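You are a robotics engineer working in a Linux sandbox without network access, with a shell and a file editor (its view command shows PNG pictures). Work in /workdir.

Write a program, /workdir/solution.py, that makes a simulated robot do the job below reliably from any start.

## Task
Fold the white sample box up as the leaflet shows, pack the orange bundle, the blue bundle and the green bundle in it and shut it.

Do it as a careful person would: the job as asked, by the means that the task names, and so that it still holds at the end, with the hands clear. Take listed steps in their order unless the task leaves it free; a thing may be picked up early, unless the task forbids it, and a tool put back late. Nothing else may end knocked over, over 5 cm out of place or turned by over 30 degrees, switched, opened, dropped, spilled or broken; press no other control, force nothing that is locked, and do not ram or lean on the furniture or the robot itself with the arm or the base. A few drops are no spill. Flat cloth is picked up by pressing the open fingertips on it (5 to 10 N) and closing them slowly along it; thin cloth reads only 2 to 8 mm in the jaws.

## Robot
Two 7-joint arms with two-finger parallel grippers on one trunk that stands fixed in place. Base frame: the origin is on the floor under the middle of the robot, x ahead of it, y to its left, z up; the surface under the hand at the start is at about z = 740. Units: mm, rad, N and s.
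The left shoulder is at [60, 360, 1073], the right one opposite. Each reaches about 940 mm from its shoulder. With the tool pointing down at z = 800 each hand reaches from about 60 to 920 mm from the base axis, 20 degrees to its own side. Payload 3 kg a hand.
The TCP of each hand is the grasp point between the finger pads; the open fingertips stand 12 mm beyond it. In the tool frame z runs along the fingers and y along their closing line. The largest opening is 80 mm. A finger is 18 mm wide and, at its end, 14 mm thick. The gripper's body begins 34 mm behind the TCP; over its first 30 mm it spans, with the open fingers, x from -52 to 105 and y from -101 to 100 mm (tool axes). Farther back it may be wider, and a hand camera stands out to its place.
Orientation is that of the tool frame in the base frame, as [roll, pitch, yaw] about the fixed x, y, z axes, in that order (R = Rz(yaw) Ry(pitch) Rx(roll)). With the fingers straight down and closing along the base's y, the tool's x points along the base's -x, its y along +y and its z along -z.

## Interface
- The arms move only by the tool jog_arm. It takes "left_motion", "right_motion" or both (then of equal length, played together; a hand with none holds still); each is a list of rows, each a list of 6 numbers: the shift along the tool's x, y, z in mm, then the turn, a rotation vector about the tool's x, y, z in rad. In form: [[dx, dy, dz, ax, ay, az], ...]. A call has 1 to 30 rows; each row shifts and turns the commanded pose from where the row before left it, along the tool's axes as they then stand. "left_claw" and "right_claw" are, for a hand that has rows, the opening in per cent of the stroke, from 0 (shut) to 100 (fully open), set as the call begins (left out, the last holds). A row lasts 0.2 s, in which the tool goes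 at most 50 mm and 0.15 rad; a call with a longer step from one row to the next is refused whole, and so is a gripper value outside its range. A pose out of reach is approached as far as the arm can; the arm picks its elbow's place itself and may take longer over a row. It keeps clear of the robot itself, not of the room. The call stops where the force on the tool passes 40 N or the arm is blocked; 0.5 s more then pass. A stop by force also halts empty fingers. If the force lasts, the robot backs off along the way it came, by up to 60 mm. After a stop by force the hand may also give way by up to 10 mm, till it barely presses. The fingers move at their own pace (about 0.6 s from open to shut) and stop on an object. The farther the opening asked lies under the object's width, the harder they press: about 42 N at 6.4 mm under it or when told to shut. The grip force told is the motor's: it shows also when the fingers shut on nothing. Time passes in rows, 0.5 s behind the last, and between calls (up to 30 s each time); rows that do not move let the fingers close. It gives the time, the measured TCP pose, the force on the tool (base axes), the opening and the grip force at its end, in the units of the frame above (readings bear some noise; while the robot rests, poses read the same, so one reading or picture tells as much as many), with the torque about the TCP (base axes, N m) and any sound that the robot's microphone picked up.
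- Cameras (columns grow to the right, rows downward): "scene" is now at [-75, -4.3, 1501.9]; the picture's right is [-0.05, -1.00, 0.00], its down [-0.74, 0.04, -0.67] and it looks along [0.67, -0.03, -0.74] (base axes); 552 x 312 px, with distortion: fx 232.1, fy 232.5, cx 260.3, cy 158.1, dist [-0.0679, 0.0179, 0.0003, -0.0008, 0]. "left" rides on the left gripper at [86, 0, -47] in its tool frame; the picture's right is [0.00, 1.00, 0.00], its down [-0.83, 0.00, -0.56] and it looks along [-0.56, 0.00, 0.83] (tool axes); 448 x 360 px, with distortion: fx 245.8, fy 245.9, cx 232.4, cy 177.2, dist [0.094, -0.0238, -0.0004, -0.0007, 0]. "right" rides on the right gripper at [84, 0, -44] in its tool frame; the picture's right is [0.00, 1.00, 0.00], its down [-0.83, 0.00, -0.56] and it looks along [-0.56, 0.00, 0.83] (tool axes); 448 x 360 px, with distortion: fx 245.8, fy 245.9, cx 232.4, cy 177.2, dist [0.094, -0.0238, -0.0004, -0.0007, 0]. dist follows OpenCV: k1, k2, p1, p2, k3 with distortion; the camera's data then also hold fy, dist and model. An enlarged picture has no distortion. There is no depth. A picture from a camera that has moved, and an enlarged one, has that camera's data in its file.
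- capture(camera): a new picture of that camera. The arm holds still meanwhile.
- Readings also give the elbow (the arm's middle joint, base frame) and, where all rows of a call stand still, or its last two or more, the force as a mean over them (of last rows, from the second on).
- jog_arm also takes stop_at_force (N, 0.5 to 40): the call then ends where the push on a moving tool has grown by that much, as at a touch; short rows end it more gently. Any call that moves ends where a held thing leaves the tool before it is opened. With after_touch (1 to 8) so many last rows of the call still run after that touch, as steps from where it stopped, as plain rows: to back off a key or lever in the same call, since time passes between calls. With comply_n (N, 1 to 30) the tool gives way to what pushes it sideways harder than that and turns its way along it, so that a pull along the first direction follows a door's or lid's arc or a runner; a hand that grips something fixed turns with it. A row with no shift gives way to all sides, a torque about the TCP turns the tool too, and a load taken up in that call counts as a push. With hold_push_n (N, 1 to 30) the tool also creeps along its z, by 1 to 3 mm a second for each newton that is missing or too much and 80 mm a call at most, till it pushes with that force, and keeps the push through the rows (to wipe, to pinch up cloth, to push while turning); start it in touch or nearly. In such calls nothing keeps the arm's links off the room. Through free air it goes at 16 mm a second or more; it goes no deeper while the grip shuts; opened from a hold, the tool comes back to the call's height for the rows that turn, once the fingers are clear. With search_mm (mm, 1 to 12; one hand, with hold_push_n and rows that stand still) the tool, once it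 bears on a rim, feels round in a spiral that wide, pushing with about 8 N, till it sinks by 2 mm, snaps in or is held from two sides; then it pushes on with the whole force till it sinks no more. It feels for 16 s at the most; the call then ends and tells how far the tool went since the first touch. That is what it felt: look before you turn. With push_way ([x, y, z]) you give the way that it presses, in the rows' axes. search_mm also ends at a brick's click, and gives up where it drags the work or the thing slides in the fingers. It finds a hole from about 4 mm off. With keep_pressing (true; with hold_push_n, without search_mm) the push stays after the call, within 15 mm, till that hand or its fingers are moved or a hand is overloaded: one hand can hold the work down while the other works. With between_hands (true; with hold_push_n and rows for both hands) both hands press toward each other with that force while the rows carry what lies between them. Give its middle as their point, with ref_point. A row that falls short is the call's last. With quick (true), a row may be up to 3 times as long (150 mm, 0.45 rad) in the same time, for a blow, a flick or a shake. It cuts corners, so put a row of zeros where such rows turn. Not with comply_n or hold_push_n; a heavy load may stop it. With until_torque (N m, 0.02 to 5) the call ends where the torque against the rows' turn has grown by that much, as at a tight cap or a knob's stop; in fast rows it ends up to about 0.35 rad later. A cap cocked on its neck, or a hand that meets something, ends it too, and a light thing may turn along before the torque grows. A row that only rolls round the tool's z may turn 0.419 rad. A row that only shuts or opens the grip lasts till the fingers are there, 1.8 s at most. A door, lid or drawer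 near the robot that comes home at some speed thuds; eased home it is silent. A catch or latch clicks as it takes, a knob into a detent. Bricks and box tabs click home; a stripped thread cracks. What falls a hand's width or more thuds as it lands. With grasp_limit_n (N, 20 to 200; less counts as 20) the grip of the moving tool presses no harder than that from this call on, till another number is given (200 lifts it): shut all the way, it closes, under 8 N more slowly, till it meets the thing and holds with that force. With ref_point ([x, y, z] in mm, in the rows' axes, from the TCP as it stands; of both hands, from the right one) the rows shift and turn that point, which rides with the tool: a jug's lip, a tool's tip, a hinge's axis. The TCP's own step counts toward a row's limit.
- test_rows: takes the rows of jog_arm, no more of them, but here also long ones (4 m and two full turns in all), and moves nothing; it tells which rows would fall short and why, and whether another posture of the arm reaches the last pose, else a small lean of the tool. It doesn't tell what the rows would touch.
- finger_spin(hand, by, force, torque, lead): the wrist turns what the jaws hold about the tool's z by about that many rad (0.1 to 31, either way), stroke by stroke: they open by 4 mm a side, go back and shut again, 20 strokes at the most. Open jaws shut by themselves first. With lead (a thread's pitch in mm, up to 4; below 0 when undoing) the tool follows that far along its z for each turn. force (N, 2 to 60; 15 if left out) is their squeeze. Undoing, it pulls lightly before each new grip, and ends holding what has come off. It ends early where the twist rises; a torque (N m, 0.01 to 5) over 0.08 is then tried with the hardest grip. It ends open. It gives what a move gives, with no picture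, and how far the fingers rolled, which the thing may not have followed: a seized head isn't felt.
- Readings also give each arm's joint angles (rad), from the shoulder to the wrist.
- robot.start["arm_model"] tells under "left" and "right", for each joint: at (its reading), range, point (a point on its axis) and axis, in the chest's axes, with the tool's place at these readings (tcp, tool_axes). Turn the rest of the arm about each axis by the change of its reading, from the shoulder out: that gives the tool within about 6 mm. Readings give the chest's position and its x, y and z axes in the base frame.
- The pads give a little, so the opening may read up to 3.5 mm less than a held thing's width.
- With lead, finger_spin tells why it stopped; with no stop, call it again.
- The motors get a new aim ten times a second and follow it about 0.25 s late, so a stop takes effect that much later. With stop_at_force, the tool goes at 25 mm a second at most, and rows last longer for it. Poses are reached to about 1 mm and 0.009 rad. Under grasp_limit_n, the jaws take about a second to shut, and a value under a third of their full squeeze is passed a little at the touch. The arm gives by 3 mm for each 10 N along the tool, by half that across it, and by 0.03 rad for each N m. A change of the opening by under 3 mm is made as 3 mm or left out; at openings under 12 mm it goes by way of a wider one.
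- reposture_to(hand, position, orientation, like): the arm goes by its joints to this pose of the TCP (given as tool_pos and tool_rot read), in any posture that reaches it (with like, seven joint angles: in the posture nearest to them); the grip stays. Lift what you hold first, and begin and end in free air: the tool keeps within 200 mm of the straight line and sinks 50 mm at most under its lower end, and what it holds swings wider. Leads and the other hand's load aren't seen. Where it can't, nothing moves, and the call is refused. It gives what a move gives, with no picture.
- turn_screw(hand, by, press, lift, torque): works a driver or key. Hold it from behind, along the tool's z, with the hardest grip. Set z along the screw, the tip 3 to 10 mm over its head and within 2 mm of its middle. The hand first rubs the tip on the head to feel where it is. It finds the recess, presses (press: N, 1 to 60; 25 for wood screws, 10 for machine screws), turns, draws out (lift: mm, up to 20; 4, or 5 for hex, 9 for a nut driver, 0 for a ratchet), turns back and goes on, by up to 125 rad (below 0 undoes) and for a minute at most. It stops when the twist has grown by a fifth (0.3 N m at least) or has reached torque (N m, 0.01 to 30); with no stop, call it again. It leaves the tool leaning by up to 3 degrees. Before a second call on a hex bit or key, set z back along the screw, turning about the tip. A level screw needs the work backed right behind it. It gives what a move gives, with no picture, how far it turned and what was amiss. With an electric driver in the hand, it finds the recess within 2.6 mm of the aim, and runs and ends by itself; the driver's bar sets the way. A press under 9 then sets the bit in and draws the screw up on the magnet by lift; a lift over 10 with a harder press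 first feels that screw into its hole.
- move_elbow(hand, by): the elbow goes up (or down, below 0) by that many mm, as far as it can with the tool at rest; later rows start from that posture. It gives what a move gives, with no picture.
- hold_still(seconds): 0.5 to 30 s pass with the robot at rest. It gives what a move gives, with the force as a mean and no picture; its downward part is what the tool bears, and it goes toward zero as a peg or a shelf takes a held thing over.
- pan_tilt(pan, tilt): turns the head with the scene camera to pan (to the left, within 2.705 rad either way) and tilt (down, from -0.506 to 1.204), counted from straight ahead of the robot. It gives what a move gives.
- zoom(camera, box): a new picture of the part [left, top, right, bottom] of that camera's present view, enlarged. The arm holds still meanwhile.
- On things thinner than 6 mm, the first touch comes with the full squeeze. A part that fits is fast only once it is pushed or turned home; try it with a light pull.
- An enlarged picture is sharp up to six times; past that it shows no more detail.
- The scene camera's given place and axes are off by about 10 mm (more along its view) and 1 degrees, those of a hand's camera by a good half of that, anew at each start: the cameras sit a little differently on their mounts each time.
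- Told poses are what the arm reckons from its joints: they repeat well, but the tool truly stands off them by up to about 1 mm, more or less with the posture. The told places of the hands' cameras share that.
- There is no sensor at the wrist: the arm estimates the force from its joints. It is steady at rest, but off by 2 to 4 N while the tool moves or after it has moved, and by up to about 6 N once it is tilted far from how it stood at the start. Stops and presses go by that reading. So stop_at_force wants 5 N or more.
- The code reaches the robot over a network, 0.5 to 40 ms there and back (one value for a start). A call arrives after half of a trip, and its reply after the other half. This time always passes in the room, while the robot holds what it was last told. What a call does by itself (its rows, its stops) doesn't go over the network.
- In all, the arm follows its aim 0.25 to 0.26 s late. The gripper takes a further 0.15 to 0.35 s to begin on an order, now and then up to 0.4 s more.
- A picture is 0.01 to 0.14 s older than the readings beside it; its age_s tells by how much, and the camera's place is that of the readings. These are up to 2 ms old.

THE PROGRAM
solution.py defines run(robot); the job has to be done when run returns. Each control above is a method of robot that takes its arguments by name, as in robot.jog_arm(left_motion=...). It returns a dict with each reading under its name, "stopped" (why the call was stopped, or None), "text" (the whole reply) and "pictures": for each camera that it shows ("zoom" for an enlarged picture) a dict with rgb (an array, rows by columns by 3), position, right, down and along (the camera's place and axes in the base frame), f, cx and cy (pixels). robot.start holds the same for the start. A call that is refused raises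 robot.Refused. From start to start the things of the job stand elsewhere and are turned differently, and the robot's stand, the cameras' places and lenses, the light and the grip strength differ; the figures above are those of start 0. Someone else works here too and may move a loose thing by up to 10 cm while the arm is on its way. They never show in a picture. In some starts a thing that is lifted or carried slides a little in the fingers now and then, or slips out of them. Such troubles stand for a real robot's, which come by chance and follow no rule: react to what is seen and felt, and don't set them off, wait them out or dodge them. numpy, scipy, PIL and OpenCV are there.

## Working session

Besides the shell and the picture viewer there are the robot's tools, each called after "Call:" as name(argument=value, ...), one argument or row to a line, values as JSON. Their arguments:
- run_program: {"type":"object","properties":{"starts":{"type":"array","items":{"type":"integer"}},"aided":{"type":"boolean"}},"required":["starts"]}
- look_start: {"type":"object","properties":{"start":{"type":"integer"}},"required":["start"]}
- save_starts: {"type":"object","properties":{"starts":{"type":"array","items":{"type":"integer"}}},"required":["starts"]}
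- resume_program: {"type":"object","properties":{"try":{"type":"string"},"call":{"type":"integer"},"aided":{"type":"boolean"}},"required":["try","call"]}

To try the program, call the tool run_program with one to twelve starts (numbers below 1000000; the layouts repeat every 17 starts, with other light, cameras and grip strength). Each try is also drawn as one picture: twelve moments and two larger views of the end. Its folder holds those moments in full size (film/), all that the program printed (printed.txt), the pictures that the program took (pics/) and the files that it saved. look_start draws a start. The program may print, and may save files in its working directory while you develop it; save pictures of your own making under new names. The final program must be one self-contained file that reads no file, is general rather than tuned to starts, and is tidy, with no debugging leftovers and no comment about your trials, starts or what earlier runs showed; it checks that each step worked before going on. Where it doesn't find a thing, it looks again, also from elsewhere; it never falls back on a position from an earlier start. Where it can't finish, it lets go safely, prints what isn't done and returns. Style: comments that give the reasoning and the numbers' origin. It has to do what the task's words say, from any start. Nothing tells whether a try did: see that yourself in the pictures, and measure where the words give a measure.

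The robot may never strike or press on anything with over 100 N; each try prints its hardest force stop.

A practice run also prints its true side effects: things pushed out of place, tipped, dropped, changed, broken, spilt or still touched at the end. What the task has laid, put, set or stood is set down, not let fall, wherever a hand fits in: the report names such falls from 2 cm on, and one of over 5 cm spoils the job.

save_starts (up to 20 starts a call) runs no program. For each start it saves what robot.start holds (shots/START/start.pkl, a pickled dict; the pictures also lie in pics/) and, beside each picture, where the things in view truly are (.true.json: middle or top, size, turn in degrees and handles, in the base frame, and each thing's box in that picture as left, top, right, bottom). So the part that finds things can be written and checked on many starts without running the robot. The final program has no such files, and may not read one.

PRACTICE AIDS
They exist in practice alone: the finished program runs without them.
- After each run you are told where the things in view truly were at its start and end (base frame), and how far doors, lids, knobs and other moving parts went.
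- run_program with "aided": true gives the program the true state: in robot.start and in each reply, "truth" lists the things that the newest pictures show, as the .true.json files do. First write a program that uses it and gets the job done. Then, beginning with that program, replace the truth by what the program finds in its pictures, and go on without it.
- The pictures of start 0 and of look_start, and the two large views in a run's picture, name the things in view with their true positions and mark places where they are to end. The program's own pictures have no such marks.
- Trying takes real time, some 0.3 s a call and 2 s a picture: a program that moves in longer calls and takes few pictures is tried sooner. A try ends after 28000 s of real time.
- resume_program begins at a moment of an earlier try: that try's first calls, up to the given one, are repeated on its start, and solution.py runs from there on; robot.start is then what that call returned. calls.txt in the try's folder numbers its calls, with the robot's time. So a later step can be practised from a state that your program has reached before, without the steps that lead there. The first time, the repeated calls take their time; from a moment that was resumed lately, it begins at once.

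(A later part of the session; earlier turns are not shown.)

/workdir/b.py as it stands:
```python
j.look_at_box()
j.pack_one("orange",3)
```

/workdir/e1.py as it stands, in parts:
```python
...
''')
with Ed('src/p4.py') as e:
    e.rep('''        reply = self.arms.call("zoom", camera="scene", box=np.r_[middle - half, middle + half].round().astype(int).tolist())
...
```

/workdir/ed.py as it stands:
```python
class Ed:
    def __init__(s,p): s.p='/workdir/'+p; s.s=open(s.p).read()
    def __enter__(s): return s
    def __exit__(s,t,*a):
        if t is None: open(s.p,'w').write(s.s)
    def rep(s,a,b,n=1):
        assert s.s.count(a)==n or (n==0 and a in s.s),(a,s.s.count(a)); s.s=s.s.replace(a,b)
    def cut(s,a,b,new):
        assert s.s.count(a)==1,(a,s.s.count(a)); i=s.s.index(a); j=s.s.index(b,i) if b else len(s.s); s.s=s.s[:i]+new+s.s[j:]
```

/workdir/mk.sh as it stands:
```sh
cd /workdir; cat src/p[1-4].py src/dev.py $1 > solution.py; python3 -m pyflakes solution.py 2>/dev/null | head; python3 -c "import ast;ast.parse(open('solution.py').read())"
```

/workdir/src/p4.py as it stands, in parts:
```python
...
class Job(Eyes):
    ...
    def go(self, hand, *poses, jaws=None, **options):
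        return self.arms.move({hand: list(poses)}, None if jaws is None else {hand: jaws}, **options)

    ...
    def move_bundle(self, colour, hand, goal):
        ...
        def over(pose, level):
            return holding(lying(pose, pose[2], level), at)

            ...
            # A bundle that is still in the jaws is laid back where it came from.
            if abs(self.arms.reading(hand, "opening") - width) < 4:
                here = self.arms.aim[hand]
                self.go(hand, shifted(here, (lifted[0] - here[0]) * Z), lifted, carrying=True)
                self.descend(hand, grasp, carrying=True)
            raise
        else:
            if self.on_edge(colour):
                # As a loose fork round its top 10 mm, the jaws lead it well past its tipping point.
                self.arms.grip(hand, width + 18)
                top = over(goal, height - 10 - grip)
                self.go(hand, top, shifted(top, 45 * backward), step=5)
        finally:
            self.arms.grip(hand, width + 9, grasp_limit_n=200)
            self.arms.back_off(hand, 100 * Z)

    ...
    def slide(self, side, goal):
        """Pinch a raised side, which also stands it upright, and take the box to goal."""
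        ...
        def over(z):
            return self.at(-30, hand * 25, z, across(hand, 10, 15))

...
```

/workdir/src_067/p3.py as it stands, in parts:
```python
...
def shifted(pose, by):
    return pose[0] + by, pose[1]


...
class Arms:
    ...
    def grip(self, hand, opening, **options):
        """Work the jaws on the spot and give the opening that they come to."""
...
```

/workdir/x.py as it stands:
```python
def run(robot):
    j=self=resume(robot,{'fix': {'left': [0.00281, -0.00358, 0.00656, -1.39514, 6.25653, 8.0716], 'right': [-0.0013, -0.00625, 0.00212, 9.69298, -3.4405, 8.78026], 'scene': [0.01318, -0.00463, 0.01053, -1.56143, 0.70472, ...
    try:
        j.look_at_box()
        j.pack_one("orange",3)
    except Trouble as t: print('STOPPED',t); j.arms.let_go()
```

```bash
cd /workdir && cat src/p2.py; cat rs2.sh; cat survey_drop.py
```

```text
def outline_edges(outline, spacing, z=0):
    """Edge samples along a closed outline, clear of its corners.

    A sample is three points: one on the edge, one 1 mm outward and one 1 mm along it.
    """
    corners = np.array([(*corner, z) for corner in outline], float)
    following = np.roll(corners, -1, 0)
    up = np.sign(np.cross(corners, following)[:, 2].sum()) * Z
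    edges = []
    for a, b in zip(corners, following):
        length = np.linalg.norm(b - a)
        along = (b - a) / length
        for distance in np.linspace(0, length, int(length / spacing) + 2)[1:-1]:
            point = a + distance * along
            edges.append([point, point + np.cross(along, up), point + along])
    return np.array(edges)


def flat_map():
    """For each square millimetre of the flat blank, the number of its panel (0 outside)."""
    labels = np.zeros((600, 600), np.uint8)
    for number, panel in enumerate(PANELS.values(), 1):
        cv2.fillPoly(labels, [np.int32(np.round(np.array(panel[3]) + 300))], number)
    return labels


FLAT_MAP = flat_map()
RIMS = {name: outline_edges(panel[3], 5) for name, panel in PANELS.items()}

# The orange frame that is printed on the lid's outside.
PRINT = outline_edges(both_sides([(138, 106), (204, 106)]), 5, -HALF)
# Seen from outside, these panels end at this u against a steep face that lies in the shade.
BROWS = {"wall top": -114.3, "lid": TUCK_U}


def panel_at(points):
    u, v = np.clip(points[:, :2] + 300.5, 0, 599).astype(int).T
    return FLAT_MAP[v, u]


def panel_frames(folds):
    """For each panel, the (rotation, shift) from the flat blank to the folded box."""
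    frames = {"floor": (np.eye(3), HALF * Z)}
    for name, (parent, point, axis, _) in PANELS.items():
        if parent:
            rotation, shift = frames[parent]
            fold, point = turn(axis, folds.get(name, 0)), vec(*point, 0)
            frames[name] = rotation @ fold, shift + rotation @ (point - fold @ point)
    return frames


def corners(folds, name):
    rotation, shift = panel_frames(folds)[name]
    return np.array([(*corner, 0) for corner in PANELS[name][3]]) @ rotation.T + shift


def first_hit(frames, eye, points):
    """How far behind each point its sight line first meets card (below 0: in front of it)."""
    distance = np.linalg.norm(points - eye, axis=1)
    nearest = np.full(len(points), np.inf)
    for number, name in enumerate(PANELS, 1):
        rotation, shift = frames[name]
        start, ways = (eye - shift) @ rotation, (points - eye) @ rotation / distance[:, None]
        slope = np.copysign(np.maximum(np.abs(ways[:, 2]), 1e-6), ways[:, 2])
        reach = (np.copysign(HALF, start[2]) - start[2]) / slope
        met = (panel_at(start + reach[:, None] * ways) == number) & (reach > 0)
        nearest[met] = np.minimum(nearest, reach)[met]
    return nearest - distance


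def box_edges(folds, eye, names=PANELS):
    """The edges where white faces end against something darker, as seen from the eye (box frame)."""
    frames = panel_frames(folds)
    edges, brows = [], []
    for name in names:
        rotation, shift = frames[name]
        sight = (eye - shift) @ rotation - RIMS[name][:, 0]
        shows = np.abs(sight[:, 2]) > 0.15 * np.linalg.norm(sight, axis=1)
        face = RIMS[name] + (HALF * np.sign(sight[:, 2:]) * Z)[:, None]
        brow = (np.abs(face[:, 0, 0] - BROWS.get(name, np.inf)) < 0.1) & (sight[:, 2] < 0)
        face[brow] += HALF * X
        edges.append((face @ rotation.T + shift)[shows])
        brows.append(brow[shows])
    edges, brows = np.concatenate(edges), np.concatenate(brows)
    points, outward = edges[:, 0], edges[:, 1] - edges[:, 0]
    own, near, far = first_hit(frames, eye, np.vstack([points + d * outward for d in (-2.5, 2.5, 6)])).reshape(3, -1)
    # The foot of a wall is lost in its shadow.
    return edges[(own > -2) & (brows | np.isinf(near) & np.isinf(far)) & (points[:, 2] > 2.5)]


def box_cuts(folds, eye, names=PANELS):
    """The brown lines that face the eye: the raised panels' cut edges and the print (box frame)."""
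    frames = panel_frames(folds)
    cuts = []
    for name in names:
        rotation, shift = frames[name]
        rim = RIMS[name]
        outward, sight = rim[:, 1] - rim[:, 0], (eye - shift) @ rotation - rim[:, 0]
        beside = rim[:, 0] + 1.5 * outward
        shows = (np.sum(sight * outward, 1) > 0.45 * np.linalg.norm(sight, axis=1)) & (panel_at(beside) == 0)
        cuts.append((np.stack([rim[:, 0], rim[:, 0] + Z, rim[:, 2], beside], 1) @ rotation.T + shift)[shows])
        if name == "lid" and ((eye - shift) @ rotation)[2] < -0.3 * np.linalg.norm(eye):
            cuts.append(PRINT[:, [0, 1, 2, 0]] @ rotation.T + shift)
    cuts = np.concatenate(cuts)
    return cuts[(cuts[:, 0, 2] > 10) & (first_hit(frames, eye, cuts[:, 3]) > -0.5), :3]


# ---------------------------------------------------------------- pictures

class View:
    """A picture and its camera.  fix corrects the camera's told place: a small turn (rad)
    and a shift, both in the camera's own axes."""

    def __init__(self, picture, fix=np.zeros(6)):
        self.rgb = np.asarray(picture["rgb"], np.float32)
        # The weakest of the three colours tells white card from wood, mat and print alike.
        self.white = cv2.GaussianBlur(self.rgb.min(2), (0, 0), 0.6)
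        self.brown = cv2.GaussianBlur(np.log((self.rgb[..., 0] + 15) / (self.rgb[..., 2] + 15)), (0, 0), 0.7)
        self.told_axes = np.array([picture["right"], picture["down"], picture["along"]], float)
        self.told_eye = np.array(picture["position"], float)
        self.focal = vec(picture["f"], picture.get("fy", picture["f"]))
        self.centre = vec(picture["cx"], picture["cy"])
        self.lens = np.array(picture.get("dist", np.zeros(5)), float)
        self.correct(fix)

    def correct(self, fix):
        self.axes = Rotation.from_rotvec(fix[:3]).as_matrix() @ self.told_axes
        self.eye = self.told_eye + fix[3:] @ self.told_axes

    def eye_in(self, pose):
        return (self.eye - vec(pose[0], pose[1], TABLE)) @ turn(Z, pose[2])

    def project(self, points):
        ray = (points - self.eye) @ self.axes.T
        depth = np.maximum(ray[..., 2], 1)
        x, y = np.clip(ray[..., 0] / depth, -1.6, 1.6), np.clip(ray[..., 1] / depth, -1.6, 1.6)
        k1, k2, p1, p2, k3 = self.lens
        r2 = x * x + y * y
        radial = 1 + r2 * (k1 + r2 * (k2 + r2 * k3))
        bent = np.stack([x * radial + 2 * p1 * x * y + p2 * (r2 + 2 * x * x),
                         y * radial + 2 * p2 * x * y + p1 * (r2 + 2 * y * y)], -1)
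        return bent * self.focal + self.centre

    def shows(self, pixels):
        return np.all((pixels >= 1) & (pixels <= vec(*self.white.shape[::-1]) - 2), -1)

    def sample(self, image, pixels):
        pixels = pixels.astype(np.float32)
        return cv2.remap(image, pixels[..., 0], pixels[..., 1], cv2.INTER_LINEAR,
                         borderMode=cv2.BORDER_REPLICATE)

    def from_above(self, image, xs, ys, z=0):
        """The image laid flat on a level plane, rows along x and columns along y."""
        pixels = self.project(np.stack(np.broadcast_arrays(xs[:, None], ys, TABLE + z), -1))
        return self.sample(image, pixels), self.shows(pixels)

    def peaks(self, edges, window, image, spread, response):
        """Where, within window px across each edge, the response to the image's profile is
        greatest.  Gives the pixels found, the edges' normals in the picture and the responses."""
        pixels, normals = edge_normals(self.project(edges))
        offsets = np.arange(-window - 0.5, window + 0.6, 0.5)
        along = (normals[:, ::-1] * [-1, 1])[:, None]

        def profile(shift):
            lines = pixels[:, None] + (offsets + shift)[:, None] * normals[:, None]
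            return np.mean([self.sample(image, lines + d * along) for d in range(-spread, spread + 1)], 0)

        if not len(edges):
            return pixels, normals, np.zeros(0)
        strength, height = response(profile)
        rows, best = np.arange(len(edges)), strength[:, 1:-1].argmax(1) + 1
        before, peak, after = (strength[rows, best + k] for k in (-1, 0, 1))
        fine = np.clip((after - before) / np.maximum(4 * peak - 2 * before - 2 * after, 1e-4), -1, 1)
        found = pixels + (offsets[best] + 0.5 * fine)[:, None] * normals
        return found, normals, height[rows, best] * self.shows(found)

    def steps(self, edges, window, image=None):
        """Drops from bright to dark.  A true edge loses 45 % of its brightness within 2 px,
        which counts as 1; grain and creases lose a tenth."""
        def response(profile):
            inside, outside = profile(-1), profile(1)
            return inside - outside, (inside - outside) / (inside + 10) / 0.45

        return self.peaks(edges, window, self.white if image is None else image, 1, response)

    def ridges(self, cuts, window):
        """Brown lines.  A cut edge is a sixth browner than what lies beside it, which counts as 1."""
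        def response(profile):
            beside = 2 + 2 * self.focal[0] / np.linalg.norm(cuts[0, 0] - self.eye)
            middle, flanks = profile(0), np.array([profile(-beside), profile(beside)])
            return middle - flanks.mean(0), (middle - flanks.max(0)) * 6

        # Averaged over a whole wave of the corrugation.
        return self.peaks(cuts, window, self.brown, 3, response)


def edge_normals(edges):
    """Points and outward unit normals of edge samples that were brought into a plane."""
    along = edges[:, 2, :2] - edges[:, 0, :2]
    normals = along[:, ::-1] * [1, -1] / (np.linalg.norm(along, axis=1)[:, None] + 1e-9)
    return edges[:, 0, :2], normals * np.sign(np.sum(normals * (edges[:, 1] - edges[:, 0])[:, :2], 1))[:, None]


# From this response on, a step or a ridge is taken as seen.
CLEAR = 0.35
ALL_ROUND = np.arange(0.0, 360, 4)


def search(view, image, edges, centre, reach, yaws, step=4):
    """The poses near centre at which the edges best meet drops in the image, best first."""
    span, margin = int(reach / step), int(np.abs(edges).max() * 2 / step) + 2
    grid = step * np.arange(-span - margin, span + margin + 1)
    top, shown = view.from_above(cv2.GaussianBlur(image, (0, 0), 0.7), centre[0] + grid, centre[1] + grid)
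    slope_x, slope_y = np.gradient(cv2.GaussianBlur(np.log(top + 15), (0, 0), 1.1))
    # Clipping makes the score count edges met instead of favouring a few harsh ones.
    drops = [np.clip(-slope_x * cos(a) - slope_y * sin(a), -0.05, 0.1) * shown for a in np.arange(0, 360, 15)]
    results = []
    for yaw in yaws:
        rays = place((*centre[:2], yaw), edges) - view.eye
        points, normals = edge_normals(view.eye + rays * (TABLE - view.eye[2]) / rays[..., 2:])
        cells = np.clip(np.round((points - centre[:2]) / step).astype(int) + margin, 0, 2 * margin)
        ways = np.round(np.degrees(np.arctan2(normals[:, 1], normals[:, 0])) / 15).astype(int) % 24
        score = sum(drops[way][i:i + 2 * span + 1, j:j + 2 * span + 1] for (i, j), way in zip(cells, ways))
        i, j = np.unravel_index(score.argmax(), score.shape)
        results.append((score[i, j], vec(centre[0] + step * (i - span), centre[1] + step * (j - span), yaw)))
    return [pose for _, pose in sorted(results, key=lambda result: -result[0])]


def fit_pose(view, edges, pose, windows=(5, 3, 2, 2), image=None, cuts=np.zeros((0, 3, 3))):
    """Refine a pose on the picture; also gives the share of edges and cuts that agree."""
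    start, points = np.array(pose, float), np.concatenate([edges[:, 0], cuts[:, 0]])
    for window in windows:
        found, normals, height = map(np.concatenate, zip(view.steps(place(pose, edges), window, image),
                                                         view.ridges(place(pose, cuts), window)))
        # Shaded faces give weak steps that are easily mistaken, so strong ones count more.
        weights = (height > CLEAR) * np.clip(height, 0, 1) ** 1.5

        def misses(guess):
            return np.sum((view.project(place(guess, points)) - found) * normals, 1)

        def costs(guess):
            # The slight pull toward the start keeps what the picture doesn't show.
            return np.r_[weights * np.arctan(misses(guess) * 3 / window), 0.03 * (guess - start)]

        pose = least_squares(costs, pose).x
    return pose, np.mean((height > CLEAR) & (np.abs(misses(pose)) < 0.6 * windows[-1]))


def fit_box(view, folds, pose, windows=(5, 3, 2, 2), unsure=()):
    """Refine the box's pose on all its panels but the unsure ones."""
    eye, names = view.eye_in(pose), [name for name in PANELS if name not in unsure]
    return fit_pose(view, box_edges(folds, eye, names), pose, windows, cuts=box_cuts(folds, eye, names))


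def find_box(view, folds, centre, reach, yaws, windows=(5, 3, 2, 2)):
    """The box's pose near centre and the share of its outline that the picture confirms."""
    results = []
    for yaw_group in np.array_split(yaws, 1 + len(yaws) // 16):
        edges = box_edges(folds, view.eye_in((*centre[:2], yaw_group.mean())))
        pose = search(view, view.white, edges[::3], centre, reach, yaw_group)[0]
        results.append(fit_box(view, folds, pose, windows))
    return max(results, key=lambda result: result[1])


def calibrate(shots, pose):
    """Find the flat blank's true pose and every camera's fix from (camera, view) pairs.

    The cameras are told wrong by some 10 mm, but the arms' own poses are good.  A hand
    camera's error turns with the hand while the blank stays, so pictures from several sides
    tell the two apart; the blank in turn is the target that sets the scene camera right.
    Also gives the share of edges that agree in the worst picture.
    """
    cameras = sorted({camera for camera, _ in shots})
    told_error = vec(0.015, 0.015, 0.015, 8, 8, 8)
    seen_at = [find_box(view, {}, pose, 60, pose[2] + np.arange(-4.0, 4.1, 2))[0] for _, view in shots]
    guess = np.r_[pose, np.zeros(7 * len(cameras))]

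    def misses(guess):
        for (camera, view), (points, found, normals) in zip(shots, matches):
            own = guess[3:].reshape(-1, 7)[cameras.index(camera)]
            view.correct(own[:6] * told_error)
            # The last number of a camera is how far, in px, white bleeds past its edge.
            yield np.sum((view.project(place(guess[:3], points)) - found) * normals, 1) + 0.3 * own[6]

    for window in (6, 4, 2, 2):
        matches, counts = [], []
        for (_, view), seen in zip(shots, seen_at):
            edges = box_edges({}, view.eye_in(seen))
            found, normals, height = view.steps(place(seen, edges), window)
            clear = height > CLEAR
            matches.append((edges[clear, 0], found[clear], normals[clear]))
            counts.append(max(50, view.shows(found).sum()))
        guess = least_squares(lambda guess: np.concatenate([*misses(guess), guess[3:]]), guess,
                              loss="soft_l1" if window == 6 else "cauchy", f_scale=window / 4).x
        agree = min(np.sum(np.abs(miss) < 1.2) / count for miss, count in zip(misses(guess), counts))
        seen_at = [guess[:3]] * len(shots)
    return guess[:3], dict(zip(cameras, guess[3:].reshape(-1, 7)[:, :6] * told_error)), agree


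def fit_folds(view, pose, folds, *choices):
    """Measure fold angles by trying them; a choice is (names, angles), and each of its
    angles is either one for all the names or one for each.

    Gives the folds that fit best and how clearly those panels' edges show there (0 to 1).
    """
    names = [name for group, _ in choices for name in group]
    results = []
    for angles in itertools.product(*(angles for _, angles in choices)):
        tried = dict(folds)
        for (group, _), angle in zip(choices, angles):
            tried.update(zip(group, np.broadcast_to(angle, len(group)).tolist()))
        seen = np.r_[view.steps(place(pose, box_edges(tried, view.eye_in(pose), names)), 0)[2],
                     view.ridges(place(pose, box_cuts(tried, view.eye_in(pose), names)), 0)[2]]
        clearness = np.clip(seen, -0.3, 1).sum() / (len(seen) + 4)
        results.append((tried, clearness))
    return max(results, key=lambda result: result[1])


def rectangle(u0, u1, half_width):
    return both_sides([(u0, half_width), (u1, half_width)])


def inward(edges):
    """The same edges for a shape that is darker than what lies round it."""
    return np.stack([edges[:, 0], 2 * edges[:, 0] - edges[:, 1], edges[:, 2]], 1)


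# The top of a bundle, measured on rectified pictures: white, with two coloured fields that
# the paper band parts.
BAND = (-44.5, -14.5)
FIELDS = np.concatenate([outline_edges(rectangle(*ends, 18.8), 4, BUNDLE[2])
                         for ends in ((-91, BAND[0]), (BAND[1], 103.5))])
BUNDLE_RIM = outline_edges(rectangle(-111, 111, 22), 4, BUNDLE[2])


def balanced(view, white):
    """The picture's three colours without the camera's cast; white is the card's colour."""
    return cv2.split(cv2.GaussianBlur(view.rgb, (0, 0), 0.7) * np.float32(white.mean() / white) + 8)


def colourfulness(view, colour, white):
    """An image that is bright where the picture has a bundle's colour."""
    red, green, blue = balanced(view, white)
    ratio = {"orange": np.minimum(red / green, green / blue),
             "blue": blue / np.maximum(red, green),
             "green": green / np.maximum(red, blue)}[colour]
    return 100 * np.clip(ratio, 1, 2) ** 2


def paleness(view, white):
    """An image that is bright on a bundle's bare paper, which is a tenth bluer than the card."""
    red, green, blue = balanced(view, white)
    ratio = blue / np.maximum(red, green)
    # Blue print, with its blurred fringe, is far bluer than that.
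    ratio[cv2.dilate(ratio, np.ones((5, 5), np.uint8)) > 1.35] = 0.7
    return 8 * np.sqrt(blue) * np.minimum(ratio, 1.15) ** 8


# A bundle that slips may turn over as it falls.  Its pose then still is that of the side which
# it lies on, and its flip tells how far its print is turned about its length: 0, 180 or +-90.
def section(flip):
    """The width and the height of a bundle."""
    return BUNDLE[1:] if flip % 180 == 0 else BUNDLE[:0:-1]


def bare_edges(flip, eye):
    """Where the bare paper of a flipped bundle ends as seen from the eye: at its outline or its
    print, and at the band, which goes all the way round."""
    outline, band = [], []
    for face in {0, 90, -90} - {flip}:
        width, depth = section(flip + face)
        rim, strip = (outline_edges(rectangle(*ends, width / 2), spacing, depth / 2) @ turn(X, face).T
                      + section(flip)[1] / 2 * Z for ends, spacing in (((-111, 111), 4), (BAND, 2)))
        sight, outward = eye - rim[:, 0], rim[:, 1] - rim[:, 0]
        if sight[0] @ turn(X, face)[:, 2] > 0.2 * np.linalg.norm(sight[0]):
            last = (np.sum(sight * outward, 1) < 0) | (outward @ turn(X, flip)[:, 2] > 0.5)
            outline.append(rim[last & ((rim[:, 0, 0] < BAND[0]) | (rim[:, 0, 0] > BAND[1]))])
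            band.append(inward(strip[np.abs(strip[:, 1, 0] - strip[:, 0, 0]) > 0.5]))
    return np.concatenate(outline), np.concatenate(band)


def bare_share(view, image, pose, flip):
    """How well a flipped bundle at pose agrees with the picture.  Other pale strips lack the
    band, which is all but black in the image."""
    outline, band = (view.steps(place(pose, edges), 1, image)[2] for edges in bare_edges(flip, view.eye_in(pose)))
    return np.sqrt(np.mean(outline > CLEAR) * np.mean(band > 1))


def fit_bundle(view, image, pose, flip, lie=np.zeros(6)):
    """Refine a bundle's pose; gives the share of edges that agree, too.  lie is how it is raised
    and tipped besides."""
    def laid(*edges):
        return place(lie, np.concatenate(edges)) - TABLE * Z

    if flip:
        pose, _ = fit_pose(view, laid(*bare_edges(flip, view.eye_in(pose))), pose, (6, 4, 2, 2), image)
        return pose, bare_share(view, image, np.r_[pose, lie[len(pose):]], flip)
    pose, coloured = fit_pose(view, laid(FIELDS), pose, (4, 2), image)
    pose, bordered = fit_pose(view, laid(inward(FIELDS), BUNDLE_RIM), pose, (2, 1.5))
    return pose, np.sqrt(coloured * bordered)


def find_bundle(view, colour, white, centre, reach, yaws, flip=0, height=0, slope=0):
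    """The pose of a bundle that lies at this height and slope, and its fit."""
    image = paleness(view, white) if flip else colourfulness(view, colour, white)
    lie, poses = lying((0, 0), 0, height, slope), []
    # Which of the bare sides show depends on the yaw.
    for group in np.array_split(yaws, 1 + len(yaws) // 12 if flip else 1):
        edges = np.concatenate(bare_edges(flip, view.eye_in((*centre[:2], group.mean())))) if flip else FIELDS
        poses += search(view, image, place(lie, edges[::2]) - TABLE * Z, centre, reach, group, 3)[:1 if flip else 4]
    pose, share = max((fit_bundle(view, image, pose, flip, lie) for pose in poses), key=lambda result: result[1])
    return lying(pose, pose[2], height, slope), share


def find_bundle_astray(view, witness, colour, white, centre):
    """The whole pose, the fit and the flip of a bundle that may have fallen on something.

    From as close as a hand's camera, the size and shape of its print tell how it lies.  Its
    bare paper shows less sharply, so there the view of a witness has to agree.
    """
    # Level on the card, on other bundles or across the walls, or leaning with one end down.
    lies = [(height, 0) for height in (3, 25, 50)]
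    lies += [(3 + BUNDLE[0] / 2 * abs(sin(slope)), slope) for slope in (-24, -12, 12, 24)]
    coloured, pale, pale_too = colourfulness(view, colour, white), paleness(view, white), paleness(witness, white)
    results = []
    for flip, lie in itertools.product((0, 180, 90, -90), lies):
        fits = [find_bundle(view, colour, white, centre, 110, ALL_ROUND, flip, *lie)]
        for _ in range(2):
            fits.append(fit_bundle(view, pale if flip else coloured, fits[-1][0], flip))
        if flip:
            results += [(pose, (share + bare_share(witness, pale_too, pose, flip)) / 2, flip) for pose, share in fits]
        else:
            results.append((*fits[-1], 0))
        pose, share, flip = max(results, key=lambda result: result[1])
        if lie == lies[-1] and not flip and share > 0.75:
            break
    if flip % 180:
        # Of the two upright faces, the one toward the camera either has the print or hasn't.
        side = np.sign(view.eye_in(pose)[1])
        face = view.project(place(pose, [[(u, side * 8, 22) for u in range(-90, 91, 10)]]))
        flip = int(side) * (-90 if np.median(view.sample(coloured, face)) > 130 else 90)
    return pose, share, flip


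# The work mat is this deep, and the table's front edge lies this far before it.
MAT_DEPTH, MAT_MARGIN = 460, 32


def find_mat(view, white, centre):
    """The pose of the middle of the mat's front edge and its half width, or None.

    The robot faces its table squarely.  The mat is what lies round centre as far as the
    first strips of bare wood.
    """
    red, green, blue = balanced(view, white)
    orange = cv2.dilate(np.uint8(red > 1.55 * green), np.ones((5, 5), np.uint8))
    wood = np.float32((red > 1.1 * green) & (red > 1.4 * blue) & (orange == 0))
    outward = np.arange(100.0, 480, 2)

    def first_wood(start, way, half_width):
        across = np.arange(-half_width, half_width, 5.0)[:, None] * np.cross(Z, way)
        share = view.sample(wood, view.project(vec(*start, TABLE) + outward[:, None, None] * way + across)).mean(1)
        onset = np.r_[0, 0, share[4:] - share[:-4], 0, 0] > 0.2
        return outward[onset.argmax()] + 2 if onset.any() else np.nan

    front = centre[0] - first_wood(centre[:2], -X, 300)
    left, right = (first_wood((front + MAT_DEPTH / 2, centre[1]), way, 200) for way in (Y, -Y))
    return None if np.isnan(left + right) else (vec(front, centre[1] + (left - right) / 2, 0), (left + right) / 2)
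# sh rs2.sh run stage call file : resume program with the state of that stage, body from file (uses j)
d=$(ls -d /workdir/runs/$1 /workdir/runs/$1_* 2>/dev/null | tail -1)
l=$(grep "^STAGE $2 " $d/log.txt | tail -1)
{ echo "def run(robot):"; echo "    j=self=resume(robot,${l#*STATE },$3)"; echo "    try:"; sed 's/^/        /' $4; echo "    except Trouble as t: print('STOPPED',t); j.arms.let_go()"; } > x.py
sh mk.sh x.py
rng=np.random.default_rng(SEED)
og=Job.go; FR=[None]
def go(s,hand,*poses,**o):
    if o.get('step')==40 and o.get('carrying') and FR[0]:
        rows=s.arms.rows({hand:list(poses)},40,8,0); k=FR[0]; FR[0]=None
        og(s,hand,*[r[hand] for r in rows[:k]],**o)
        with contextlib.suppress(Trouble): og(s,hand,*[r[hand] for r in rows[k:k+4]],jaws=70,**o)
        raise Trouble('induced')
    return og(s,hand,*poses,**o)
Job.go=go
j.look_at_bundles(); home=dict(j.bundles); n=0
while n<NMAX and len(j.packed)<3:
    c=[x for x in COLOURS if x not in j.packed]; c=c[n%len(c)]; n+=1
    j.look_at_box(); start=j.bundles[c]; hand=side_of(start[:2]-j.box[:2]); k=FR[0]=int(rng.integers(3,10))
    try: j.move_bundle(c,hand,lying(place(j.box,(3,0,0)),j.box[2]+90,3))
    except Trouble as t: pass
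    j.arms.let_go(); j.arms.home(); j.zoom(j.mat,-150,MAT_DEPTH+20,j.mat_half+70)
    t=_T[c[:2]]; LOG('DROP',c,'from',(start[:3]-j.box).round(),'row',k,'->',t,'box',_T['box'])
    odd=t[4]>33
    if not odd:
        try: j.look_at_bundles()
        except Trouble as e: LOG('DROP notseen',e); odd=True
    if odd:
        for dx,dy,ax in ((-90,0,DOWN),(-60,120*hand,DOWN),(-60,-120*hand,DOWN),(0,90*hand,across(hand))):
            j.hand_picture(hand,vec(min(t[0]+dx,700),t[1]+dy,TABLE+240),ax)
        j.arms.home(); j.packed.append(c); j.bundles[c]=lying(t[:2],t[3]); continue
    for _ in range(200):
        goal=lying((rng.uniform(560,680),j.box[1]+hand*rng.uniform(190,330)),rng.uniform(-15,15))
        if abs(goal[1]-j.mat[1])<j.mat_half-15 and gap(place(goal,BUNDLE_POINTS),[(j.box,[*footprint(j.folds),TRAY_ROOM])])>5 and gap(place(goal,BUNDLE_POINTS),j.others(c))>28: break
    else: goal=home[c]
    try: j.move_bundle(c,hand,goal)
    except Trouble as e: LOG('DROP back failed',e); j.arms.let_go()
    j.arms.home(); j.look_at_bundles()
```

```bash
cd /workdir && python3 - <<'E'
from ed import Ed
with Ed('src/p4.py') as e:
    e.cut('''                # As a loose fork round its top 10 mm''','''        finally:
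            self.arms.grip(hand, width + 9''','''                # One pad leads its top well past the tipping point.  The pad rises as the face
                # does, for its friction would else hold that side down and the bundle would slide.
                self.arms.grip(hand, width + 18)
                top = over(goal, height - 17 - grip)
                self.go(hand, top, shifted(top, 45 * backward + 25 * Z), step=5)
''')
E
printf 'j.look_at_box()\nj.pack_one("orange",3)\n' > b.py; sh rs2.sh 068_start1001 pack 333 b.py; ls runs | tail -5
```

```text
072_start1001
073_start1001
074_start1001
075_start1001
076_start1001
```

Call:
resume_program(
  try="075_start1001",
  call=333,
  aided=true,
)

```text
start 1001: the program ran to its end; ended at 645 s after 51 calls; force stops 0; side effects: none; picture: runs/077_start1001/film.png
truly, at the start (base frame, mm): white sample box middle [591.0, -148.0, 741.0], turned -83.0 degrees; orange bundle middle [624.0, 118.0, 748.0], turned 5.0 degrees; white sample box inside top [593.0, -148.0, 743.0], turned -83.0 degrees; blue bundle middle [582.0, -363.0, 748.0], turned -2.0 degrees; green bundle middle [611.0, 210.0, 748.0], turned -1.0 degrees; wire staple middle [550.0, -455.0, 757.0], turned -90.0 degrees; black thumb nut middle [670.0, 308.0, 747.0], turned -90.0 degrees; white sample box right front ear middle [523.0, -311.0, 741.0], turned to -0.0 degrees (shut 90.0, open 0.0); wire staple middle [595.0, -455.0, 757.0], turned -90.0 degrees; black thumb nut middle [600.0, 308.0, 747.0], turned -90.0 degrees; black thumb nut middle [740.0, 308.0, 747.0], turned -90.0 degrees; white sample box right side middle [610.0, -300.0, 741.0], turned to 0.0 degrees (shut 90.0, open 0.0); wire staple middle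 [640.0, -455.0, 757.0], turned -90.0 degrees; clamp bar middle [670.0, 365.0, 744.0], turned 0.0 degrees; white sample box left back ear middle [660.0, 14.0, 741.0], turned to 0.0 degrees (shut 90.0, open 0.0); white sample box right back ear middle [697.0, -289.0, 741.0], turned to 0.0 degrees (shut 90.0, open 0.0)
truly, at the end (base frame, mm): white sample box middle [529.0, -113.0, 741.0], turned -91.0 degrees; orange bundle middle [531.0, -113.0, 751.0], turned -91.0 degrees; white sample box inside top [531.0, -113.0, 743.0], turned -91.0 degrees; blue bundle middle [588.0, -371.0, 748.0], turned 0.0 degrees; green bundle middle [611.0, 210.0, 748.0], turned -1.0 degrees; wire staple middle [550.0, -455.0, 757.0], turned -90.0 degrees; scrap tray middle [490.0, 410.0, 752.0], turned -90.0 degrees; wire staple middle [595.0, -455.0, 757.0], turned -90.0 degrees; wire staple middle [640.0, -455.0, 757.0], turned -90.0 degrees; black thumb nut middle [600.0, 308.0, 747.0], turned -90.0 degrees; white sample box right side middle [528.0, -239.0, 768.0], turned to 90.8 degrees (shut 90.0, open 0.0); clamp bar middle [670.0, 365.0, 744.0], turned 0.0 degrees; long squeegee middle [663.0, 540.0, 768.0], turned -90.0 degrees; black thumb nut middle [670.0, 308.0, 747.0], turned -90.0 degrees; white sample box right back ear middle [589.0, -210.0, 768.0], turned to 85.7 degrees (shut 90.0, open 0.0); notched rail middle [520.0, -655.0, 753.0], turned -90.0 degrees
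truly, parts that move: white sample box right front ear turns from 90 (shut) to 0 (open) degrees: -0 at the start, -0 to -0 on the way, -0 at the end; white sample box right side turns from 90 (shut) to 0 (open) degrees: 0 at the start, 0 to 90.8 on the way, 90.8 at the end; white sample box left back ear turns from 90 (shut) to 0 (open) degrees: 0 at the start, 0 to 86.3 on the way, 86.3 at the end; white sample box right back ear turns from 90 (shut) to 0 (open) degrees: 0 at the start, 0 to 85.7 on the way, 85.7 at the end; white sample box wall top turns from 90 (shut) to 0 (open) degrees: 85.4 at the start, 85.4 to 85.4 on the way, 85.4 at the end; white sample box left side turns from 90 (shut) to 0 (open) degrees: 90.8 at the start, 90.8 to 90.8 on the way, 90.8 at the end; white sample box inner wall turns from 90 (shut) to 0 (open) degrees: 93.7 at the start, 93.7 to 93.8 on the way, 93.8 at the end; white sample box front wall turns from 90 (shut) to 0 (open) degrees: 89.5 at the start, 89.5 to 89.5 on the way, 89.5 at the end
```

```bash
cd /workdir && cat runs/077_start1001/printed.txt | head; cut -c1-220 runs/077_start1001/log.txt | head -80
```

```text
#334 t535 picture:850 capture box=(529,-113,-1,0) or=(598,31,764,-35,92) bl=(588,-371,748,0,0) gr=(611,210,748,-1,0) RS=90.8 RB=85.7
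  SEE look_at_box box [ 528.2 -112.6   -0.7] 0.85 err [-1.3  0.9  0.3] ok
#336 t536 home:751 l F[ 1 -1 -1] d[0.3 0.2 0.1] o68.6 r F[0 0 4] d[0.4 0.1 0.5] o79.8
  SEE found_bundle:1000 find_bundle orange [526.1 254.1  -2.1] 0.40
  SEE found_bundle:1009 find_bundle orange [504.5 208.7 181.5] 0.56
  SEE found_bundle:1009 find_bundle orange [598.5  33.3 325.3] 1.00
  SEE found_bundle:1009 find_bundle orange [ 450.9 -358.4   92. ] 0.54
  SEE found_bundle:1009 find_bundle orange [ 589.1 -356.3    0. ] 0.52
#338 t542 hand_picture:867 r F[ 0  0 -1] d[-0.5  0.2 -2.6] o79.8 WT=85.4 LS=90.8 IW=93.7 LB=86.3 FW=89.5 BW=-0.1 LW=96.6
#339 t544 hand_picture:867 r F[ 0  0 -2] d[0.5 0.1 0.5] o79.8
  SEE found_bundle:1015 find_bundle_astray orange [599.6  33.5 324.7   1.4  -0.7   1.9] fit=1.00 flip -90
#341 t563 home:751 l F[ 0  1 -2] d[0.1 0.2 0.2] o68.6 r F[-1  0  2] d[1.1 0.2 2.9] o79.8
#342 t564 home:751 r F[-1  0  3] d[-0.1 -0.6 -0.4] o79.8
#343 t567 home:754 reposture_to
  SEE found_bundle:1000 find_bundle blue [ 587.  -370.2   -0.1] 0.83
  SEE bundle_near:973 find_bundle blue [ 586.8 -370.4   -0.1] 1.00
  SEE found_bundle:1000 find_bundle green [610.6 210.3 358.9] 0.79
  SEE bundle_near:973 find_bundle green [610.4 209.8 358.8] 0.93
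#346 t568 home:751 l F[ 1  0 -1] d[0.1 0.1 0.3] o68.6 r F[1 0 2] d[ 0.  -0.1  0.3] o79.8
  SEE found_bundle:1000 find_bundle orange [525.4 254.1  -2.3] 0.39
  SEE found_bundle:1009 find_bundle orange [504.6 208.6 181.4] 0.57
  SEE found_bundle:1009 find_bundle orange [598.3  33.4 325.3] 0.97
  SEE found_bundle:1009 find_bundle orange [ 450.9 -358.3   91.8] 0.54
  SEE found_bundle:1009 find_bundle orange [ 589.  -356.6   -0.1] 0.54
#348 t575 hand_picture:867 r F[ 1 -1  2] d[-1.   0.5 -0.8] o79.8
  SEE found_bundle:1015 find_bundle_astray orange [597.4  32.  325.2   3.    0.    0. ] fit=1.00 flip -90
#350 t593 home:751 l F[ 1  1 -1] d[-0.5  1.1  0.4] o68.6 r F[0 0 2] d[-0.5 -0.3  0. ] o79.8
  SEE found_bundle:1000 find_bundle blue [ 587.  -370.4   -0.1] 0.80
  SEE bundle_near:973 find_bundle blue [ 586.8 -370.5   -0.1] 0.98
  SEE found_bundle:1000 find_bundle green [610.7 210.1  -1.1] 0.78
  SEE bundle_near:973 find_bundle green [610.4 209.8  -1.2] 0.95
  way_in ('orange', 1) (36, np.float64(1.6080113786961974))
#353 t597 take:1210 l F[ 1 -1 -2] d[-0.4  0.9 -0.1] o25.0 LID=0.2 TK=47.9
#354 t599 descend:1135 l F[0 1 0] d[ 0.2  1.6 -0.9] o25.0
#355 t600 take:1213 l F[0 1 0] d[ 0.2  1.7 -0.6] o25.0
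#356 t602 take:1214 l F[0 1 0] d[ 0.1  1.6 -0.6] o16.0 or=(599,33,765,-35,89) RW=97.1
#357 t604 move_bundle:1184 l F[-1  2  0] d[-0.2  1.8  0.3] o16.0 or=(600,125,835,0,90)
#358 t607 descend:1135 l F[0 1 0] d[0.6 1.6 0.7] o16.0 or=(600,124,763,0,90)
#359 t609 move_bundle:1201 l F[0 1 1] d[ 0.3  1.5 -0.5] o34.0 or=(600,124,762,0,90)
#360 t612 move_bundle:1203 l F[0 1 0] d[ 0.3  1.3 -0.4] o34.0 or=(599,94,748,-1,0)
#361 t614 move_bundle:1205 l F[0 1 0] d[ 0.3  1.3 -0.3] o25.0
#362 t616 move_bundle:1206 l F[1 0 0] d[ 0.6 -0.5  0.6] o25.0
#363 t619 home:751 l F[ 0 -1  0] d[ 0.9 -0.9  0.4] o25.0 r F[ 0 -1  2] d[-0.5  0.1 -0.2] o79.8
  SEE found_bundle:1000 find_bundle orange [598.8  94.5  -0.9] 0.94
  SEE bundle_near:973 find_bundle orange [598.3  94.1  -1. ] 0.99
  SEE found_bundle:1000 find_bundle blue [ 587.2 -370.4   -0.1] 0.82
  SEE bundle_near:973 find_bundle blue [ 586.7 -370.4   -0.1] 0.99
  SEE found_bundle:1000 find_bundle green [610.8 210.2  -1.2] 0.78
  SEE bundle_near:973 find_bundle green [610.4 209.8  -1.2] 0.95
  SEE look_at_box box [ 528.6 -112.    -0.7] 0.90 err [-0.9  1.5  0.3] ok
  way_in ('orange', 1) (0, np.float64(29.64346705558023))
#369 t624 take:1210 l F[1 2 0] d[ 0.7 -0.5  0.1] o61.0
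#370 t627 descend:1135 l F[ 0  2 -1] d[ 0.2  0.4 -0.8] o61.0
#371 t627 take:1213 l F[ 0  2 -1] d[ 0.2  0.3 -0.7] o61.0
#372 t630 take:1214 l F[ 1  2 -1] d[ 0.2  0.4 -0.7] o43.6
#373 t633 move_bundle:1184 l F[2 0 0] d[-0.   0.6 -1.1] o43.6 or=(532,-112,820,-90,0)
  SEE confirm_box box [ 528.3 -112.    -0.7] 0.60 err [-1.2  1.5  0.3] ok
#375 t633 zoom:860 zoom or=(532,-113,820,-90,0)
  SEE bundle_near:973 find_bundle orange [ 531.3 -112.1  -90. ] 0.64
#376 t634 move_bundle:1187 l F[2 0 0] d[-0.   0.3 -0.5] o43.6 or=(532,-113,820,-91,0)
#377 t637 descend:1135 l F[2 1 0] d[-0.4  0.5 -0.5] o43.6 or=(531,-112,751,-91,0)
#378 t639 move_bundle:1205 l F[2 0 0] d[-0.4  0.4 -0.5] o53.6 or=(531,-113,751,-91,0)
#379 t641 move_bundle:1206 l F[1 1 0] d[0.9 0.  0.5] o53.6
#380 t644 home:751 l F[ 1 -1  0] d[-2.8 -0.7  1.2] o53.6 r F[2 0 1] d[-0.5  0.  -0.2] o79.8
#381 t644 home:751 l F[2 1 0] d[0.6 0.2 0.4] o53.6
  SEE look_at_box box [ 528.9 -112.1   -0.6] 0.88 err [-0.6  1.4  0.4] ok
  SEE bundle_near:973 find_bundle orange [ 530.4 -124.4   89.4] 0.67
  SEE bundle_near:973 find_bundle orange [ 530.7 -111.9  -90.6] 0.92
```

View /workdir/runs/077_start1001/film.png

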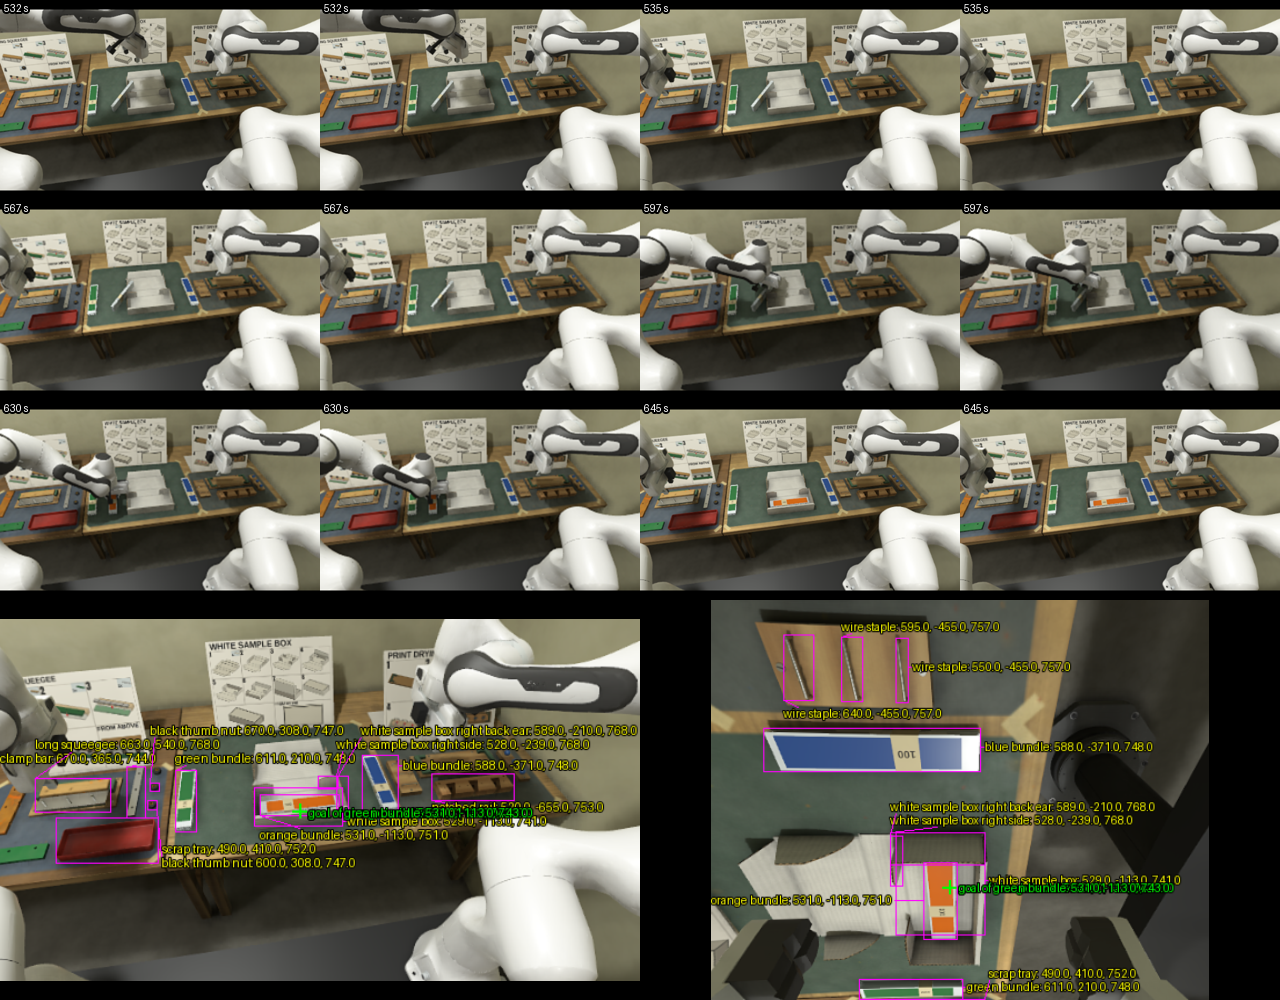

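```bash
cd /workdir; grep -n "DROP" runs/075_start1001/log.txt | tail -5 | cut -c1-200; tail -3 runs/075_start1001/calls.txt | cut -c1-200; printf 'j.look_at_box()\nj.pack()\nj.shut()\nprint("ALL DONE")\n' > b.py; sh rs2.sh 068_start1001 pack 780 b.py
```

```text
392:DROP blue from [  45. -241.  353.] row 3 -> (570, -308, 748, 9, 0) box (535, -114, 1, 0)
424:DROP blue from [  48. -245.  344.] row 7 -> (570, -287, 748, 13, 0) box (535, -114, 1, 0)
436:DROP back failed stopped in row 4 (right hand): the held thing left the tool; the commanded pose is now the measured one
459:DROP blue from [  24. -168.    0.] row 5 -> (540, -238, 802, 30, 2) box (535, -114, 1, 0)
492:DROP blue from [ 122. -237.   -0.] row 7 -> (614, -261, 750, 68, 179) box (535, -114, 1, 0)
788 1232.6 s jog_arm
789 1232.6 s capture
790 1233.7 s jog_arm
```

Call:
resume_program(
  try="075_start1001",
  call=780,
  aided=true,
)

```text
start 1001: the program ran to its end; ended at 2064 s after 138 calls; force stops 0; side effects: sb green was dropped, not set down; orange bundle was let fall 5 cm into its place; green bundle was let fall 6 cm into its place; picture: runs/078_start1001/film.png
truly, at the start (base frame, mm): white sample box middle [591.0, -148.0, 741.0], turned -83.0 degrees; orange bundle middle [624.0, 118.0, 748.0], turned 5.0 degrees; white sample box inside top [593.0, -148.0, 743.0], turned -83.0 degrees; blue bundle middle [582.0, -363.0, 748.0], turned -2.0 degrees; green bundle middle [611.0, 210.0, 748.0], turned -1.0 degrees; wire staple middle [550.0, -455.0, 757.0], turned -90.0 degrees; black thumb nut middle [670.0, 308.0, 747.0], turned -90.0 degrees; white sample box right front ear middle [523.0, -311.0, 741.0], turned to -0.0 degrees (shut 90.0, open 0.0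); wire staple middle [595.0, -455.0, 757.0], turned -90.0 degrees; black thumb nut middle [600.0, 308.0, 747.0], turned -90.0 degrees; black thumb nut middle [740.0, 308.0, 747.0], turned -90.0 degrees; white sample box right side middle [610.0, -300.0, 741.0], turned to 0.0 degrees (shut 90.0, open 0.0); wire staple middle [640.0, -455.0, 757.0], turned -90.0 degrees; clamp bar middle [670.0, 365.0, 744.0], turned 0.0 degrees; white sample box left back ear middle [660.0, 14.0, 741.0], turned to 0.0 degrees (shut 90.0, open 0.0); white sample box right back ear middle [697.0, -289.0, 741.0], turned to 0.0 degrees (shut 90.0, open 0.0)
truly, at the end (base frame, mm): white sample box middle [532.0, -114.0, 741.0], turned -89.0 degrees; orange bundle middle [593.0, 23.0, 765.0], turned -55.0 degrees; white sample box inside top [534.0, -114.0, 743.0], turned -89.0 degrees; blue bundle middle [628.0, -225.0, 751.0], turned -73.0 degrees; green bundle middle [597.0, 70.0, 761.0], turned -55.0 degrees; wire staple middle [550.0, -455.0, 757.0], turned -90.0 degrees; scrap tray middle [490.0, 410.0, 752.0], turned -90.0 degrees; wire staple middle [595.0, -455.0, 757.0], turned -90.0 degrees; wire staple middle [640.0, -455.0, 757.0], turned -90.0 degrees; black thumb nut middle [600.0, 308.0, 747.0], turned -90.0 degrees; white sample box right side middle [533.0, -240.0, 768.0], turned to 91.4 degrees (shut 90.0, open 0.0); clamp bar middle [670.0, 365.0, 744.0], turned 0.0 degrees; long squeegee middle [663.0, 540.0, 768.0], turned -90.0 degrees; black thumb nut middle [670.0, 308.0, 747.0], turned -90.0 degrees; white sample box right back ear middle [591.0, -210.0, 767.0], turned to 91.0 degrees (shut 90.0, open 0.0); notched rail middle [520.0, -655.0, 753.0], turned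 -90.0 degrees
truly, parts that move: white sample box right front ear turns from 90 (shut) to 0 (open) degrees: -0 at the start, -0 to -0 on the way, -0 at the end; white sample box right side turns from 90 (shut) to 0 (open) degrees: 0 at the start, 0 to 91.5 on the way, 91.4 at the end; white sample box left back ear turns from 90 (shut) to 0 (open) degrees: 0 at the start, 0 to 86.3 on the way, 77.9 at the end; white sample box right back ear turns from 90 (shut) to 0 (open) degrees: 0 at the start, 0 to 100.2 on the way, 91 at the end; white sample box left side turns from 90 (shut) to 0 (open) degrees: 90.8 at the start, 90.7 to 90.8 on the way, 90.7 at the end; white sample box wall top turns from 90 (shut) to 0 (open) degrees: 85.4 at the start, 85.4 to 85.4 on the way, 85.4 at the end; white sample box inner wall turns from 90 (shut) to 0 (open) degrees: 93.7 at the start, 93.7 to 93.8 on the way, 93.8 at the end; white sample box front wall turns from 90 (shut) to 0 (open) degrees: 89.5 at the start, 89.5 to 89.5 on the way, 89.5 at the end
While trying to pack the orange bundle: there is no free place for the green bundle
While trying to pack the orange bundle: there is no free place for the green bundle
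While trying to pack the orange bundle: there is no free place for the green bundle
While trying to pack the orange bundle: there is no free place for the green bundle
While trying to pack the orange bundle: there is no free place for the green bundle
STOPPED could not pack the orange bundle
```

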